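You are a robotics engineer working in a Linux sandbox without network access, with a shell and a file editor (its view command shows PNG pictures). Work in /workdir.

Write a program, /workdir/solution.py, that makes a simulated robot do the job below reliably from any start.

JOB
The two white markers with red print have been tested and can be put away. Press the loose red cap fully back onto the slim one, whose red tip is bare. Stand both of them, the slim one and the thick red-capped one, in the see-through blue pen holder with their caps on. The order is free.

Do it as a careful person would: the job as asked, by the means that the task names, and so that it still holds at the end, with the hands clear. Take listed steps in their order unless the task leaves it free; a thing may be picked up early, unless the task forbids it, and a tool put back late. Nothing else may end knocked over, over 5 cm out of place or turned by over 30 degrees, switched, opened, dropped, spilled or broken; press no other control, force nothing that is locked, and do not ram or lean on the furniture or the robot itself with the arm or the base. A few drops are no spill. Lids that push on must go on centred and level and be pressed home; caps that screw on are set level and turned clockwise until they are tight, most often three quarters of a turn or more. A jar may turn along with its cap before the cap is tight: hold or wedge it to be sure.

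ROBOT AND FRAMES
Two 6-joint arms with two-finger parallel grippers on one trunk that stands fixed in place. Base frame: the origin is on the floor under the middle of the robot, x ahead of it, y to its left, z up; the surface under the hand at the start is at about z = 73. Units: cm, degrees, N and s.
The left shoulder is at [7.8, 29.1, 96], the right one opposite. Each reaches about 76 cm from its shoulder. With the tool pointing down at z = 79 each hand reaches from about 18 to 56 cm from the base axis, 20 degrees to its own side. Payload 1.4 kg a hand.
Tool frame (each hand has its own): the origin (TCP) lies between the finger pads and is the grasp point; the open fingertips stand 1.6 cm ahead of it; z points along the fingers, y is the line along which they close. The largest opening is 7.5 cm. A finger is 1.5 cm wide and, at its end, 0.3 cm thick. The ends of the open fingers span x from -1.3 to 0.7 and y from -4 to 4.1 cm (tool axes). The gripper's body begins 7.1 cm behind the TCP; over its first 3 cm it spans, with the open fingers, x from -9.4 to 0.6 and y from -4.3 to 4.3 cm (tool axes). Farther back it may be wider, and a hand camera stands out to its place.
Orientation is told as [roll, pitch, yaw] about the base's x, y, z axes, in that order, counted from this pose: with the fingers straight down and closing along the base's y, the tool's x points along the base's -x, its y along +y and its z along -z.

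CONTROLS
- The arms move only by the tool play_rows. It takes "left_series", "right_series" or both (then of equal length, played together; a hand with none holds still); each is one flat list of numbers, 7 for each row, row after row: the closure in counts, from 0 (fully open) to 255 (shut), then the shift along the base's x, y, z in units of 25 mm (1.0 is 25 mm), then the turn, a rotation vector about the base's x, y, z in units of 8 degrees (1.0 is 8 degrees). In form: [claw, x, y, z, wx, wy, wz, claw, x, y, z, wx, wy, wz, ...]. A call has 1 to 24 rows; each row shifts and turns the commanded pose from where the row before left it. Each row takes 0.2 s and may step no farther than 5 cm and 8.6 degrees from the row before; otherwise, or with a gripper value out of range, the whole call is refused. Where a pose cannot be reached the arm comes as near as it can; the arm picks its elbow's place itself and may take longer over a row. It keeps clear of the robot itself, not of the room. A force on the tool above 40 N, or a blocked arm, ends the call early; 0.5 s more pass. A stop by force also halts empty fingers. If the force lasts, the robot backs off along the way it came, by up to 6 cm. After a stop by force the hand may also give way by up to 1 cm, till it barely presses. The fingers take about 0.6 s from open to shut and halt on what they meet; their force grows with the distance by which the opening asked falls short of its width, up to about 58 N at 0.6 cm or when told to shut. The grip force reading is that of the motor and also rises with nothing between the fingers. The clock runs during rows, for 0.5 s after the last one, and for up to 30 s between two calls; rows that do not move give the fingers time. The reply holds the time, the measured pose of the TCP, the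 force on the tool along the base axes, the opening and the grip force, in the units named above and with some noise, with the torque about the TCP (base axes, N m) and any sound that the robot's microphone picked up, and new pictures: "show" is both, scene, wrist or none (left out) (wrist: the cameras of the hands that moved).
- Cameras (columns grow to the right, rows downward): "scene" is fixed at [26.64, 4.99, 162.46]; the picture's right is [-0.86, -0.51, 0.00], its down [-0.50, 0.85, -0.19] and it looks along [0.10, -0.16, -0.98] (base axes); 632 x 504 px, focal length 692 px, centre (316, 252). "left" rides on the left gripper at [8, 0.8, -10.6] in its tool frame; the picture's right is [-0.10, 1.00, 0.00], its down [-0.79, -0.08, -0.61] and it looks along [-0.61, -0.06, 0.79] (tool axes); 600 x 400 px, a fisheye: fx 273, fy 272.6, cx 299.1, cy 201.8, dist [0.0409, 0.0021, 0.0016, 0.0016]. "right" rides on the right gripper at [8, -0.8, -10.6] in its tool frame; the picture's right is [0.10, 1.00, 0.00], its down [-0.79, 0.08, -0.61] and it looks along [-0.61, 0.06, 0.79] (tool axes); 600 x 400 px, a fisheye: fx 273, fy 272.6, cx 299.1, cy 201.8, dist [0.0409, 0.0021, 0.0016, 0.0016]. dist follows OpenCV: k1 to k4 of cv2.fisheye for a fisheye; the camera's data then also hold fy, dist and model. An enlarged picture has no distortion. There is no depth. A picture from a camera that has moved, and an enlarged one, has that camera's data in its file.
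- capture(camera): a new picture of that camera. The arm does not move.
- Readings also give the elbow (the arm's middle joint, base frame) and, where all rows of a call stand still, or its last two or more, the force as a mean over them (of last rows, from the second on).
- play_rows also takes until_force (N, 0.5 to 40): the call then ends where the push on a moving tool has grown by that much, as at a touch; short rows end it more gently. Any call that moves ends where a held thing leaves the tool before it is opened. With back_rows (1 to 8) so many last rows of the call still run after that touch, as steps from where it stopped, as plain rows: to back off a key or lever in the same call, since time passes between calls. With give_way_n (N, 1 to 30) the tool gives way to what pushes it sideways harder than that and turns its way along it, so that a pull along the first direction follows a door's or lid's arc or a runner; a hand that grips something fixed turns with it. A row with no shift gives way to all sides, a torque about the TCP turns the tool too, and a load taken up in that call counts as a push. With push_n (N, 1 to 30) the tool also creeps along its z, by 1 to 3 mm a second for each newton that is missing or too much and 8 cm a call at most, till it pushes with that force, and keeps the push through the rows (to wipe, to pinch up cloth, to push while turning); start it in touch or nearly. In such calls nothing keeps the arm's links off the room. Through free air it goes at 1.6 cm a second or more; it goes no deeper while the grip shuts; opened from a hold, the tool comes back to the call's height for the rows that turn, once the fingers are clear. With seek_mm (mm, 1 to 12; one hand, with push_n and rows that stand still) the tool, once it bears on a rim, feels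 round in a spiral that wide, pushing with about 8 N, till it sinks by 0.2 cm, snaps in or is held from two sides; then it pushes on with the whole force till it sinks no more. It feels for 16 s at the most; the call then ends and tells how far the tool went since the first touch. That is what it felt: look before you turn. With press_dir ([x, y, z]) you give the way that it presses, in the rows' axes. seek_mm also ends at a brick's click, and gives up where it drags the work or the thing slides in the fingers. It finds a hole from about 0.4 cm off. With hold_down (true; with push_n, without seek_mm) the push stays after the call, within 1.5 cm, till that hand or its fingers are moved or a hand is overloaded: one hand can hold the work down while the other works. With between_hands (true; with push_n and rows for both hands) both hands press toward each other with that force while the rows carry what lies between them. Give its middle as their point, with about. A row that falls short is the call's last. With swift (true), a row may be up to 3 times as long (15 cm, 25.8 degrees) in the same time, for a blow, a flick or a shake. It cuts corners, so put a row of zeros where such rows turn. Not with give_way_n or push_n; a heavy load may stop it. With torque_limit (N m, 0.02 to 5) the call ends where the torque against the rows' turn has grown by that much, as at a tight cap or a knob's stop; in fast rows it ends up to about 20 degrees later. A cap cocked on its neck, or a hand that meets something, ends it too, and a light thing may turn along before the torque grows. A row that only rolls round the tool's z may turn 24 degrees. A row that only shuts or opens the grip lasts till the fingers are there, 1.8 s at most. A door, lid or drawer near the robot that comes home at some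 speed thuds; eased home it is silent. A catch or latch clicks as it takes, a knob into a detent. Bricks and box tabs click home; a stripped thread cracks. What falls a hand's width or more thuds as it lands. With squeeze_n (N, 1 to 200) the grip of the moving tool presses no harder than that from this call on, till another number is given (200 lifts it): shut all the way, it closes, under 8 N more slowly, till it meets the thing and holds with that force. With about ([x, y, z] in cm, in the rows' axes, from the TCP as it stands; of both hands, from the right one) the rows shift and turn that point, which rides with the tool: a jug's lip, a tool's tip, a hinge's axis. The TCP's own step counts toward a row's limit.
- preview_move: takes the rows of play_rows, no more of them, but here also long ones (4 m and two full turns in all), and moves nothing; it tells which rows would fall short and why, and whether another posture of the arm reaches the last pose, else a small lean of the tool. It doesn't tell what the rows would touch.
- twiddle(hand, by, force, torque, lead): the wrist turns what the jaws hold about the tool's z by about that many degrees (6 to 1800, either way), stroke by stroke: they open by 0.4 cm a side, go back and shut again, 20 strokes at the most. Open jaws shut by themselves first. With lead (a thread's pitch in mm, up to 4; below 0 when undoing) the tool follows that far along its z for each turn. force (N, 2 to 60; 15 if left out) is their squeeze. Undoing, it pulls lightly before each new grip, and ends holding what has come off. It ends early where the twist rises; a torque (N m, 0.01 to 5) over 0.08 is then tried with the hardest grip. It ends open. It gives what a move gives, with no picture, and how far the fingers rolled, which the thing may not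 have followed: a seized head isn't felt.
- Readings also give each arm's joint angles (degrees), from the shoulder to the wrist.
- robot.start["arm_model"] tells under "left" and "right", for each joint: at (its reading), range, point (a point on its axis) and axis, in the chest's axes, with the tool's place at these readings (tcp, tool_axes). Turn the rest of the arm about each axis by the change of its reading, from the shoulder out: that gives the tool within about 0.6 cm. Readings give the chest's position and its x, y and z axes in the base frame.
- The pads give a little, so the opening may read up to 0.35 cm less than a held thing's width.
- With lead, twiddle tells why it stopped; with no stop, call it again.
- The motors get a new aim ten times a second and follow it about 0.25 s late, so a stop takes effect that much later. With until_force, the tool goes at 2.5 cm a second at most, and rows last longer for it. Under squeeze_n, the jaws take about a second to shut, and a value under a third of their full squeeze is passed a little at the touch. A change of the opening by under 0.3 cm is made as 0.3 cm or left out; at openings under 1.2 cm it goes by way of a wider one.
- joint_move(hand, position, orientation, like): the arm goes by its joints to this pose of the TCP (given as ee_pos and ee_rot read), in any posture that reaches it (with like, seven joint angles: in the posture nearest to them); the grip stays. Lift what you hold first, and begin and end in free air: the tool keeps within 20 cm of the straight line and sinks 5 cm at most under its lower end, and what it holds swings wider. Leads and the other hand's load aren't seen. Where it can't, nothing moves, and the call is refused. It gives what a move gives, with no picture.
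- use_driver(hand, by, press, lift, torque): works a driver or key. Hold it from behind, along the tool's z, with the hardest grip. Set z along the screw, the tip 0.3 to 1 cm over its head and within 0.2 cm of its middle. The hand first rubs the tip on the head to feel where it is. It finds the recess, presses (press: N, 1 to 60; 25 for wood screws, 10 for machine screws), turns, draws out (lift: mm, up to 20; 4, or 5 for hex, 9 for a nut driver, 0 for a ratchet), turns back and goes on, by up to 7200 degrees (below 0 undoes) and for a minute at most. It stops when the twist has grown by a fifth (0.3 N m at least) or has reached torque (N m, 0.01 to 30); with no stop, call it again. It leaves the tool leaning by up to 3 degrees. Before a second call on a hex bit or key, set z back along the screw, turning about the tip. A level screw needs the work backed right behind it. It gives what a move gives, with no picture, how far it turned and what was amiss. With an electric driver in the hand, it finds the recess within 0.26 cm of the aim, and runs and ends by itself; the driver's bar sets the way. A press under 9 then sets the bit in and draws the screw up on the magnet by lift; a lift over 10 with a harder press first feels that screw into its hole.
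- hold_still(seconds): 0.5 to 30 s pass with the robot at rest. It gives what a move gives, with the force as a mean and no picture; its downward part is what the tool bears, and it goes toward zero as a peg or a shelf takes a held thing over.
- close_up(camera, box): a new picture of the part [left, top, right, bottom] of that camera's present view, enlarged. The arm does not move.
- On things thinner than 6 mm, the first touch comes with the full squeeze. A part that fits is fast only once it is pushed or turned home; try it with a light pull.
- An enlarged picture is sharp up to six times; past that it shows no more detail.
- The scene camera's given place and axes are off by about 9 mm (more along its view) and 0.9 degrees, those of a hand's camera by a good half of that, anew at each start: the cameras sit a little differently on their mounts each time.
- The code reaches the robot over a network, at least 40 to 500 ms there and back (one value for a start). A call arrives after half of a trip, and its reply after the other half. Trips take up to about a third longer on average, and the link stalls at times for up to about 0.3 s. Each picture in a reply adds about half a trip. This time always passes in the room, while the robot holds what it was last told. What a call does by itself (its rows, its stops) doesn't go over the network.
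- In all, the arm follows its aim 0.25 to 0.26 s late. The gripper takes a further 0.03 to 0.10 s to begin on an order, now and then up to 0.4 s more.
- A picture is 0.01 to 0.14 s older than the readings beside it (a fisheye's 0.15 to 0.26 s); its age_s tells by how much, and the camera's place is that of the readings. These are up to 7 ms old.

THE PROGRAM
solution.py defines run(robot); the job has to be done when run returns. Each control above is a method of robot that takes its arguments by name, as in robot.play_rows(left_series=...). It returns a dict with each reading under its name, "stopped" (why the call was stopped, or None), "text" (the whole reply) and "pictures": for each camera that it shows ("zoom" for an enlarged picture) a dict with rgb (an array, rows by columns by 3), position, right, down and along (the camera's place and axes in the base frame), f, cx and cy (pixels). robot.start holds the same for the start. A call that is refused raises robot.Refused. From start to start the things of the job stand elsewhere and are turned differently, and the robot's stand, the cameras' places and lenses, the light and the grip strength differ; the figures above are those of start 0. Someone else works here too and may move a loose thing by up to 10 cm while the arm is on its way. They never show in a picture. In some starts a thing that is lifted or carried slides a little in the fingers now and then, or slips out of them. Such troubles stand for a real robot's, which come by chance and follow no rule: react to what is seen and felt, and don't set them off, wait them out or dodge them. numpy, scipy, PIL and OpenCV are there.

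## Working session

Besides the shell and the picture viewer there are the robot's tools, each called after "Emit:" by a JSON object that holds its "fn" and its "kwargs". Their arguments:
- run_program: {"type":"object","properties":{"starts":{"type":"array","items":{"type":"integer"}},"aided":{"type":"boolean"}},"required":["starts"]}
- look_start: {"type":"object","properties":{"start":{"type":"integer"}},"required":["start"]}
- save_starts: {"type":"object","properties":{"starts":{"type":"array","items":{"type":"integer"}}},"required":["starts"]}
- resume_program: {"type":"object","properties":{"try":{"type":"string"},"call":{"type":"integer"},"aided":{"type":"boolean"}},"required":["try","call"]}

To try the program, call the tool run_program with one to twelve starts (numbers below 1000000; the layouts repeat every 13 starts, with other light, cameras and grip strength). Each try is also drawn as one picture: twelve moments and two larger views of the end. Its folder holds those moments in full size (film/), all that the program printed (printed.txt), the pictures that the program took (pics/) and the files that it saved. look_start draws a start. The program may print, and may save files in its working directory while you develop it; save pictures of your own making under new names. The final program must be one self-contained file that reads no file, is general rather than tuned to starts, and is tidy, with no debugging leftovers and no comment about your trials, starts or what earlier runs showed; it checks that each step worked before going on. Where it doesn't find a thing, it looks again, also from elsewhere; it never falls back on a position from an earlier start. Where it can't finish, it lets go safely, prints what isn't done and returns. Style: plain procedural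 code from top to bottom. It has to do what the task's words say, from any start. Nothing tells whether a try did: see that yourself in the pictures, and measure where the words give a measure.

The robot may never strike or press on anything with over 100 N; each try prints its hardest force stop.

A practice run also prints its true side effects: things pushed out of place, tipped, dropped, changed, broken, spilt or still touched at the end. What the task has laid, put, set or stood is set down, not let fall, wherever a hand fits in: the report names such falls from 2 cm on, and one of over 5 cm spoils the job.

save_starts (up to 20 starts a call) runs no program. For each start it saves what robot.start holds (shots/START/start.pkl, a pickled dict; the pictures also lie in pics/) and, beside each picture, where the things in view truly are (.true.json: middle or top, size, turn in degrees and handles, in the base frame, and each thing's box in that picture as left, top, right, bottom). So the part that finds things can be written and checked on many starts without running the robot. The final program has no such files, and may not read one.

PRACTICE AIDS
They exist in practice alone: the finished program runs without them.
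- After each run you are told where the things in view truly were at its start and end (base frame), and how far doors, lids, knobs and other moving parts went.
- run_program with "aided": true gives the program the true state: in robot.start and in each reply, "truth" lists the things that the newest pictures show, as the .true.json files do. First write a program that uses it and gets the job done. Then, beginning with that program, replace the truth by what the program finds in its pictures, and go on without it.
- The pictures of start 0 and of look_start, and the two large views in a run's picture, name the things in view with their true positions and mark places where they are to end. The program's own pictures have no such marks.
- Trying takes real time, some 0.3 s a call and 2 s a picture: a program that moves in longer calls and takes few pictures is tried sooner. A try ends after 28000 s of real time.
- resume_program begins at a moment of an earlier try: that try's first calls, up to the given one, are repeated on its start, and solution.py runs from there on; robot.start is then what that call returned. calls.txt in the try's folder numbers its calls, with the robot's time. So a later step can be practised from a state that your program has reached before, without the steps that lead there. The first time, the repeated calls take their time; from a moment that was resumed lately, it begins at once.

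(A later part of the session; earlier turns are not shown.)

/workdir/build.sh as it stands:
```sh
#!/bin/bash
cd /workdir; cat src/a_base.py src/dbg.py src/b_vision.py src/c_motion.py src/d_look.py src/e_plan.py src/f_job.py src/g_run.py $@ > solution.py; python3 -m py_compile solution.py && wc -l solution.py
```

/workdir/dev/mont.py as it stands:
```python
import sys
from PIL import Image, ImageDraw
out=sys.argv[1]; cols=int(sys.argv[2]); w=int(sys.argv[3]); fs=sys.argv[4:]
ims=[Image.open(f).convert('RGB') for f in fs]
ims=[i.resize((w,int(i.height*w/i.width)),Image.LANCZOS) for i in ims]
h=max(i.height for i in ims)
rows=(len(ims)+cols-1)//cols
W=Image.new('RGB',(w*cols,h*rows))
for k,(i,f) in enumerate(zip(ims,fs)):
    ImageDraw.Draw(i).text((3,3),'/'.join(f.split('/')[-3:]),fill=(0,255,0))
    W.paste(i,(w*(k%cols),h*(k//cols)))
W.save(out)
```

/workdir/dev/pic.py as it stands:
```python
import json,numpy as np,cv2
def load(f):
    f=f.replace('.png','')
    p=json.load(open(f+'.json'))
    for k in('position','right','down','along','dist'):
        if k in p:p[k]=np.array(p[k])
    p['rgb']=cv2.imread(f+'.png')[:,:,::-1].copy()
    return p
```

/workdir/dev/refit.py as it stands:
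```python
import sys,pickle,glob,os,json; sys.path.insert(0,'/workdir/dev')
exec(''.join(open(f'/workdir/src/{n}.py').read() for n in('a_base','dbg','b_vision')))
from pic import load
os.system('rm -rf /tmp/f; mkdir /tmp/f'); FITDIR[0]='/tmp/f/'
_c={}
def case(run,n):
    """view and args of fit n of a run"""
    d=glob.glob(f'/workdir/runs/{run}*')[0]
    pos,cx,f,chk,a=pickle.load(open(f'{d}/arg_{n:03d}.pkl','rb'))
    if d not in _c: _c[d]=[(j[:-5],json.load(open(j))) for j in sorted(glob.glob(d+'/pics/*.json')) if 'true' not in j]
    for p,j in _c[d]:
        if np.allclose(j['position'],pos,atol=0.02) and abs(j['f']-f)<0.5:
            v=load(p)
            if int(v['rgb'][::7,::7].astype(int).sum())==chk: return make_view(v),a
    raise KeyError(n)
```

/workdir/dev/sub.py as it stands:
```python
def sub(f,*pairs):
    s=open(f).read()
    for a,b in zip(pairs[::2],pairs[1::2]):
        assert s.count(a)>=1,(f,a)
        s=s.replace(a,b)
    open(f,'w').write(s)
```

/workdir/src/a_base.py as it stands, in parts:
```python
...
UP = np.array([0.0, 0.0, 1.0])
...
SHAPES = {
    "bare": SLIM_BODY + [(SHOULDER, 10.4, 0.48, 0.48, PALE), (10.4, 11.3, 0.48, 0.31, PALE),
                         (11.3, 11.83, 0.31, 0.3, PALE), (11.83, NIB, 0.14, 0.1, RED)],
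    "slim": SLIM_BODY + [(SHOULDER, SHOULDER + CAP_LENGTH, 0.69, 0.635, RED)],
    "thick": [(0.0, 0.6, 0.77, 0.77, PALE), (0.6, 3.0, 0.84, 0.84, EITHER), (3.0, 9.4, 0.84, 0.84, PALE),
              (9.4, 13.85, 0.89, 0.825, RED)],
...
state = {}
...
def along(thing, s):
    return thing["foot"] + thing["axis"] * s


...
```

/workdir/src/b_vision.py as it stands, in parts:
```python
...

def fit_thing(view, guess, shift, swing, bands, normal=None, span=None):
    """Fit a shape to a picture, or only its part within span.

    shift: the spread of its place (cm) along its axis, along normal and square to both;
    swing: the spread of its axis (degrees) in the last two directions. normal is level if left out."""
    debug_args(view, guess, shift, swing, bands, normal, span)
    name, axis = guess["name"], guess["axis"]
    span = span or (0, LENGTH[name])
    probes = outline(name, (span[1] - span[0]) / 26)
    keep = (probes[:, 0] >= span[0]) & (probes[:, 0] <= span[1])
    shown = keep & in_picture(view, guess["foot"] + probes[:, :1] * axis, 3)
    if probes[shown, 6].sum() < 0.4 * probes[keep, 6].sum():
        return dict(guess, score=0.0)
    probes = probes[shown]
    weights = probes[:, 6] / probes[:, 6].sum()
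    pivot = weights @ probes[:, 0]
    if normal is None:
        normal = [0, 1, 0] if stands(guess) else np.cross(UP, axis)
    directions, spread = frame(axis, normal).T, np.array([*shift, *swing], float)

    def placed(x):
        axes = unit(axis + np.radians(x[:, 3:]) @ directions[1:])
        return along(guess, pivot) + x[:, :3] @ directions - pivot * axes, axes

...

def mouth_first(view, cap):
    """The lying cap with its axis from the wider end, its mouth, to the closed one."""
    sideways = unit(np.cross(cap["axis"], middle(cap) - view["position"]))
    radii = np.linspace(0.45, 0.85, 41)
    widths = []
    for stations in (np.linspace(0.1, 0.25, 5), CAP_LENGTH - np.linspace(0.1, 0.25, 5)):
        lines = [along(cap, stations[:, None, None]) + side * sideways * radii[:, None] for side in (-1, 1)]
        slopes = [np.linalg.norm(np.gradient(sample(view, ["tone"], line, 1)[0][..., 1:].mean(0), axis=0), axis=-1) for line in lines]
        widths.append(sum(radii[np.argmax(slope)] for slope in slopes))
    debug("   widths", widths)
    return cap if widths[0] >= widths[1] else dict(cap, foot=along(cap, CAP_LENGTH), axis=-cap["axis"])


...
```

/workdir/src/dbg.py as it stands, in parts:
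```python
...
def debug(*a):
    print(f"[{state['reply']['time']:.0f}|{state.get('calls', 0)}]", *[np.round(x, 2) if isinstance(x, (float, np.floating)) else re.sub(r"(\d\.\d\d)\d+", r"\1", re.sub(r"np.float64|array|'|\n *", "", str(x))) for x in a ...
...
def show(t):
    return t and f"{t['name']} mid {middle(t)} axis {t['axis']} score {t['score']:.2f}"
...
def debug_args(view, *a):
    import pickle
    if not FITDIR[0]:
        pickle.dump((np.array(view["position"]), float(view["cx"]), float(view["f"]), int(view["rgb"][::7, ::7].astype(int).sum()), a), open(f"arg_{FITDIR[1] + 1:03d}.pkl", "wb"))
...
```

View /workdir/dev/a.png

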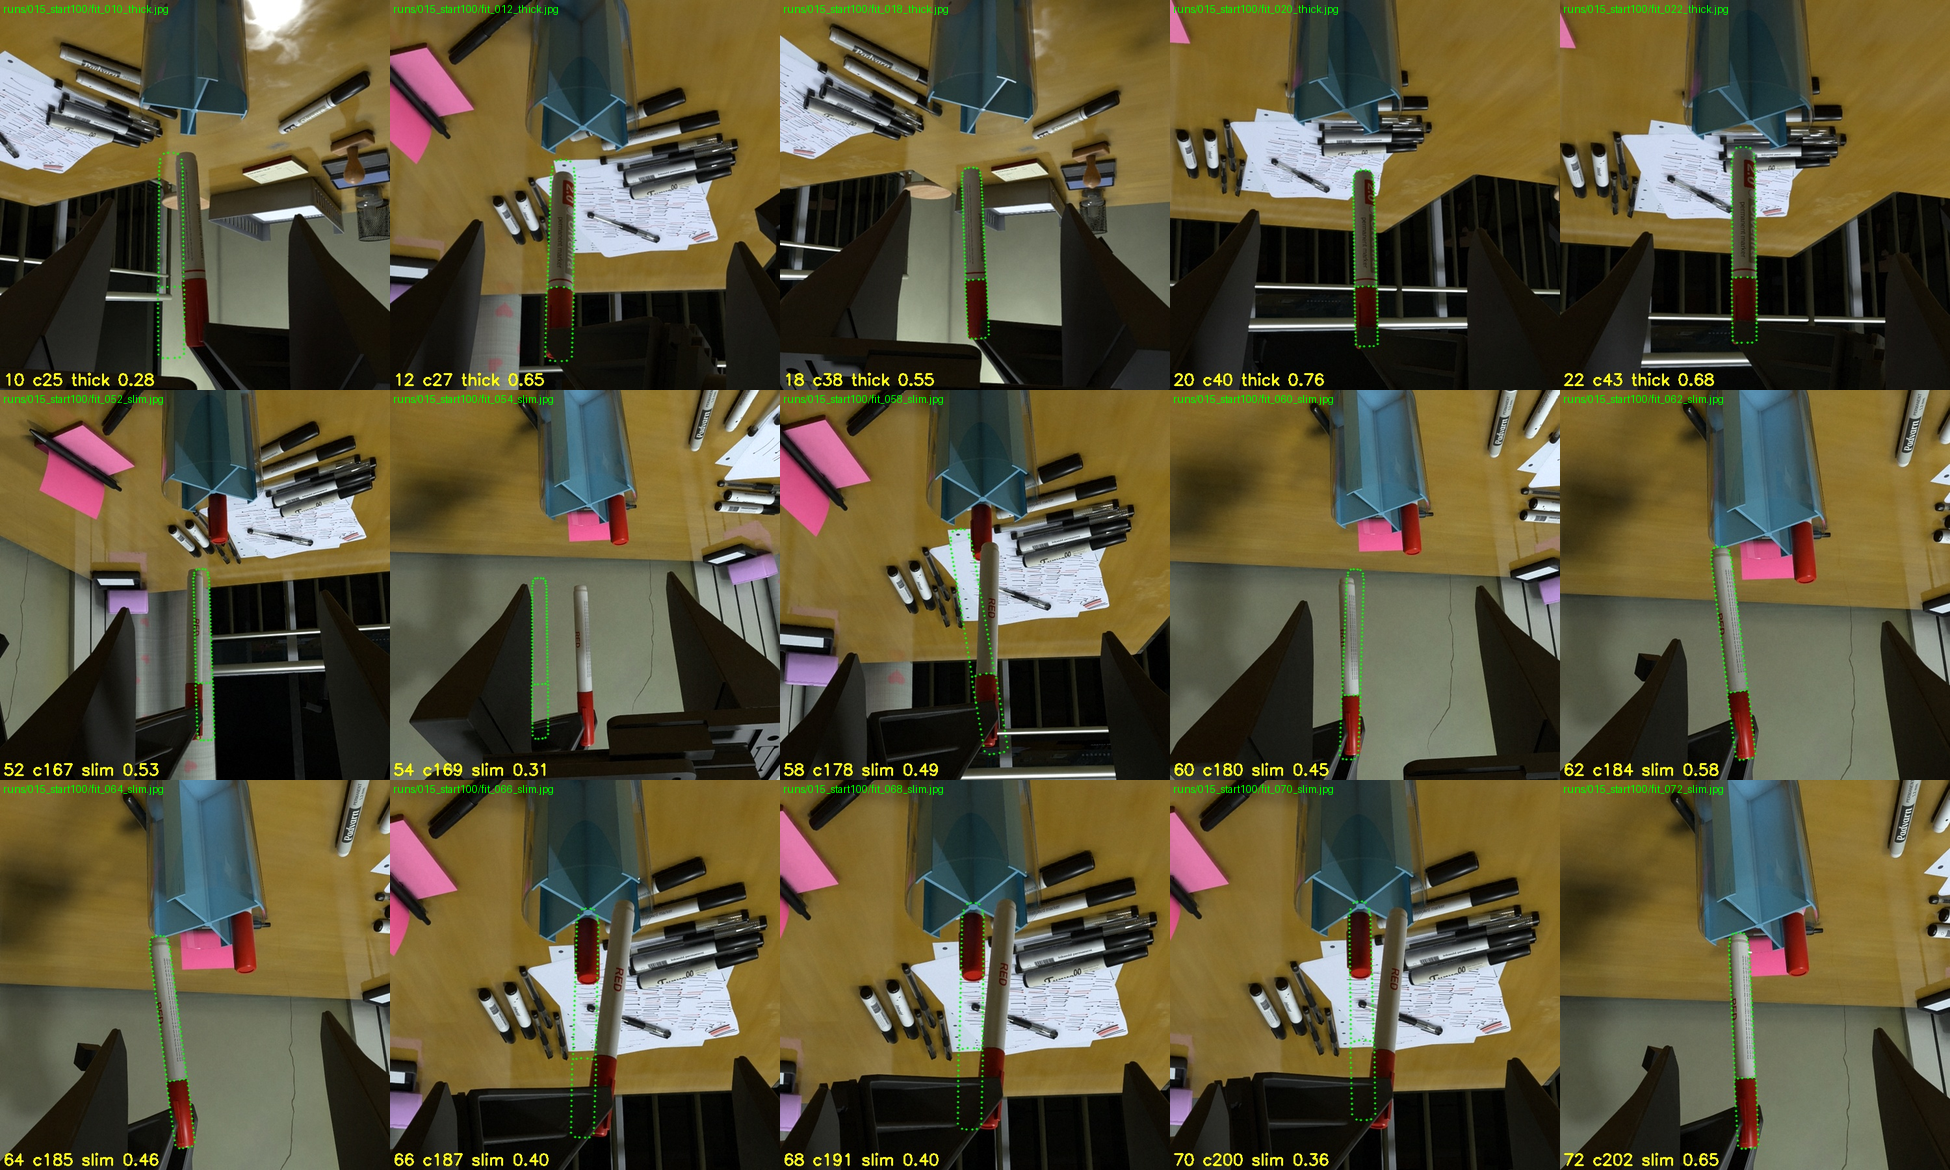

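```bash
cd /workdir && python3 - <<'EOF'
import sys; sys.path.insert(0,'dev')
from sub import sub
sub('src/b_vision.py','''def fit_thing(view, guess, shift, swing, bands, normal=None, span=None):''','''def fit_thing(view, guess, shift, swing, bands, normal=None, span=None, pivot=None):''',
'''    swing: the spread of its axis (degrees) in the last two directions. normal is level if left out."""
    debug_args(view, guess, shift, swing, bands, normal, span)''','''    swing: the spread of its axis (degrees) in the last two directions, about pivot. normal is level if left out."""
    debug_args(view, guess, shift, swing, bands, normal, span, pivot)''',
'''    pivot = weights @ probes[:, 0]''','''    pivot = pivot or weights @ probes[:, 0]''',
'''def mouth_first(''','''def fit_upright_marker(view, guess):
    """Fit a marker that hangs by its cap: first the red seam, then the white body, which may hardly stand out."""
    seam = SHAPES[guess["name"]][-1][0]
    normal = np.cross(UP, along(guess, seam) - view["position"])
    cap = fit_thing(view, guess, [1.3, 1.6, 0.0], [1, 0], [0.8, 0.45, 0.25, 0.12], normal, (seam, seam + 1.5))
    guess = dict(guess, foot=along(cap, seam) - seam * guess["axis"])
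    marker = fit_thing(view, guess, [0.08, 0.06, 0.6], [3.5, 1], [0.16, 0.12, 0.08], normal, (0, seam + 1.5), seam)
    debug("   seam", cap["score"], "body", marker["score"])
    return dict(marker, score=min(cap["score"], marker["score"]))


def mouth_first(''')
EOF
cat > dev/t11.py <<'EOF'
exec(open('dev/refit.py').read())
state['reply']={'time':0}
import shutil
os.system('rm -rf /tmp/g; mkdir /tmp/g'); k=0
for run in ('015','011_start100','010'):
    d=glob.glob(f'runs/{run}*')[0]
    for f in sorted(glob.glob(d+'/arg_*.pkl')):
        n=int(f[-7:-4])
        if pickle.load(open(f,'rb'))[4][-1]!=(0,11.0): continue
        if run=='011_start100' and n not in (19,21,27,29,31,37,39,43,95,100,102): continue
        v,a=case(run,n); r=fit_upright_marker(v,a[0]); print(run,n,show(r))
        k+=1; shutil.copy(sorted(glob.glob('/tmp/f/*'))[-1],f'/tmp/g/{k:02d}_{n}.jpg')
EOF
python3 dev/t11.py | paste - - | cut -c1-200; python3 dev/mont.py dev/a.png 6 330 $(ls /tmp/g/*.jpg | head -30)
```

```text
Traceback (most recent call last):
  File "/workdir/dev/t11.py", line 9, in <module>
    if pickle.load(open(f,'rb'))[4][-1]!=(0,11.0): continue
       ^^^^^^^^^^^^^^^^^^^^^^^^^^^^^^^^^^^^^^^^^^
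ValueError: The truth value of an array with more than one element is ambiguous. Use a.any() or a.all()
ls: cannot access '/tmp/g/*.jpg': No such file or directory
Traceback (most recent call last):
  File "/workdir/dev/mont.py", line 6, in <module>
    h=max(i.height for i in ims)
ValueError: max() iterable argument is empty
```

View /workdir/dev/a.png

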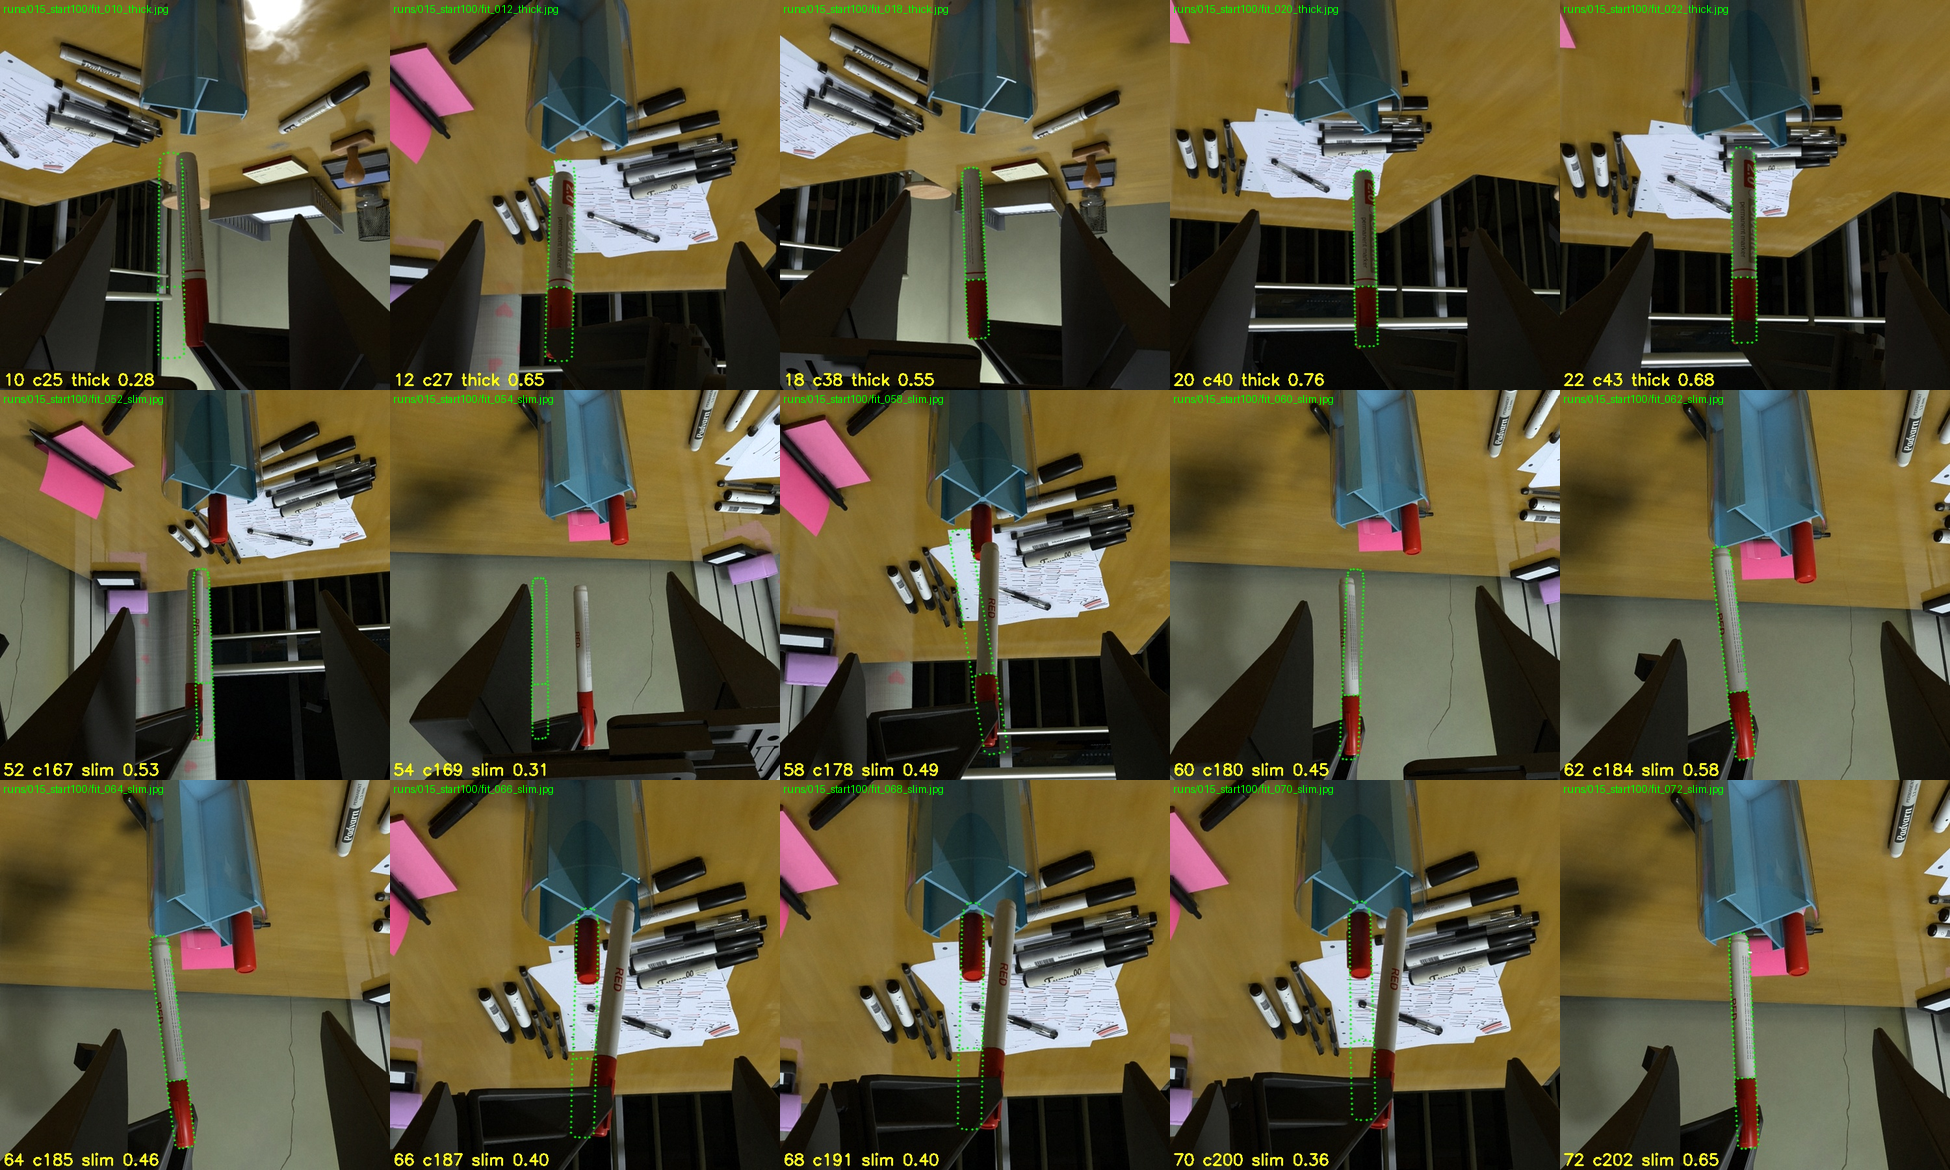

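```bash
cd /workdir && sed -i "s/if pickle.load(open(f,'rb'))\[4\]\[-1\]!=(0,11.0): continue/if '(0, 11.0)' not in str(pickle.load(open(f,'rb'))[4][-2:]): continue/" dev/t11.py && python3 dev/t11.py | paste - - | cut -c1-200; python3 dev/mont.py dev/a.png 6 300 $(ls /tmp/g/*.jpg | head -30)
```

```text
[0|0]    seam 0.9 body 0.46	015 10 thick mid [55.63 -4.81 94.3 ] axis [-0.07  0.02  1.  ] score 0.46
[0|0]    seam 0.94 body 0.64	015 12 thick mid [55.36 -6.17 94.9 ] axis [0.01 0.02 1.  ] score 0.64
[0|0]    seam 0.84 body 0.54	015 18 thick mid [57.86 -1.24 93.98] axis [-0.05  0.01  1.  ] score 0.54
[0|0]    seam 0.92 body 0.74	015 20 thick mid [58.67 -2.28 93.87] axis [-0.02  0.02  1.  ] score 0.74
[0|0]    seam 0.91 body 0.67	015 22 thick mid [59.2  -4.14 90.95] axis [0.06 0.04 1.  ] score 0.67
[0|0]    seam 0.97 body 0.36	015 52 slim mid [56.23 -4.64 96.75] axis [-0.03 -0.09  1.  ] score 0.36
[0|0]    seam 0.96 body 0.42	015 54 slim mid [55.88 -5.93 97.86] axis [0.04 0.03 1.  ] score 0.42
[0|0]    seam 0.96 body 0.61	015 58 slim mid [52.73 -2.48 95.92] axis [ 0.03 -0.02  1.  ] score 0.61
[0|0]    seam 0.94 body 0.41	015 60 slim mid [53.15 -4.16 97.2 ] axis [ 0.02 -0.    1.  ] score 0.41
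[0|0]    seam 0.96 body 0.56	015 62 slim mid [52.8  -3.1  93.45] axis [ 0.18 -0.1   0.98] score 0.56
[0|0]    seam 0.96 body 0.57	015 64 slim mid [52.74 -3.19 93.37] axis [ 0.18 -0.1   0.98] score 0.57
[0|0]    seam 0.98 body 0.58	015 66 slim mid [53.08 -1.5  92.36] axis [ 0.16 -0.13  0.98] score 0.58
[0|0]    seam 0.98 body 0.59	015 68 slim mid [53.84 -1.53 91.35] axis [ 0.08 -0.09  0.99] score 0.59
[0|0]    seam 0.97 body 0.58	015 70 slim mid [54.06 -1.24 91.69] axis [ 0.05 -0.1   0.99] score 0.58
[0|0]    seam 0.97 body 0.64	015 72 slim mid [53.98 -2.43 92.98] axis [ 0.07 -0.07  0.99] score 0.64
[0|0]    seam 0.97 body 0.59	015 74 slim mid [53.31 -2.32 93.27] axis [ 0.11 -0.06  0.99] score 0.59
[0|0]    seam 0.95 body 0.64	015 78 slim mid [53.2  -3.14 96.11] axis [ 0.01 -0.01  1.  ] score 0.64
[0|0]    seam 0.96 body 0.59	015 80 slim mid [52.87 -3.81 97.21] axis [0.05 0.01 1.  ] score 0.59
[0|0]    seam 0.97 body 0.72	015 82 slim mid [53.47 -3.85 92.46] axis [0.03 0.05 1.  ] score 0.72
[0|0]    seam 0.93 body 0.67	011_start100 19 thick mid [56.49 -5.32 94.41] axis [-0.04  0.05  1.  ] score 0.67
[0|0]    seam 0.92 body 0.65	011_start100 21 thick mid [56.67 -6.63 91.07] axis [-0.03  0.04  1.  ] score 0.65
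[0|0]    seam 0.93 body 0.66	011_start100 27 thick mid [56.48 -6.28 91.01] axis [-0.03  0.04  1.  ] score 0.66
[0|0]    seam 0.93 body 0.62	011_start100 29 thick mid [56.7  -6.32 90.69] axis [-0.05  0.05  1.  ] score 0.62
[0|0]    seam 0.87 body 0.54	011_start100 31 thick mid [55.64 -4.88 91.53] axis [-0.03  0.05  1.  ] score 0.54
[0|0]    seam 0.92 body 0.48	011_start100 37 thick mid [54.57 -5.8  94.66] axis [-0.02  0.08  1.  ] score 0.48
[0|0]    seam 0.93 body 0.6	011_start100 39 thick mid [55.85 -5.9  90.41] axis [-0.04  0.01  1.  ] score 0.60
[0|0]    seam 0.98 body 0.58	011_start100 43 thick mid [55.58 -6.51 91.27] axis [-0.04  0.04  1.  ] score 0.58
[0|0]    seam 0.95 body 0.64	011_start100 95 slim mid [57.82 -2.18 94.92] axis [0.04 0.04 1.  ] score 0.64
[0|0]    seam 0.97 body 0.68	011_start100 100 slim mid [58.1  -3.23 93.46] axis [0.03 0.01 1.  ] score 0.68
[0|0]    seam 0.93 body 0.72	011_start100 102 slim mid [57.92 -3.64 90.86] axis [0.05 0.02 1.  ] score 0.72
[0|0]    seam 0.94 body 0.57	010 13 thick mid [54.12 -4.69 93.47] axis [ 0.06 -0.01  1.  ] score 0.57
[0|0]    seam 0.94 body 0.61	010 15 thick mid [53.08 -3.53 92.51] axis [ 0.08 -0.03  1.  ] score 0.61
[0|0]    seam 0.96 body 0.44	010 66 slim mid [48.96 -6.21 96.2 ] axis [-0.03  0.01  1.  ] score 0.44
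[0|0]    seam 0.98 body 0.56	010 68 slim mid [49.13 -5.36 92.32] axis [-0.04 -0.02  1.  ] score 0.56
```

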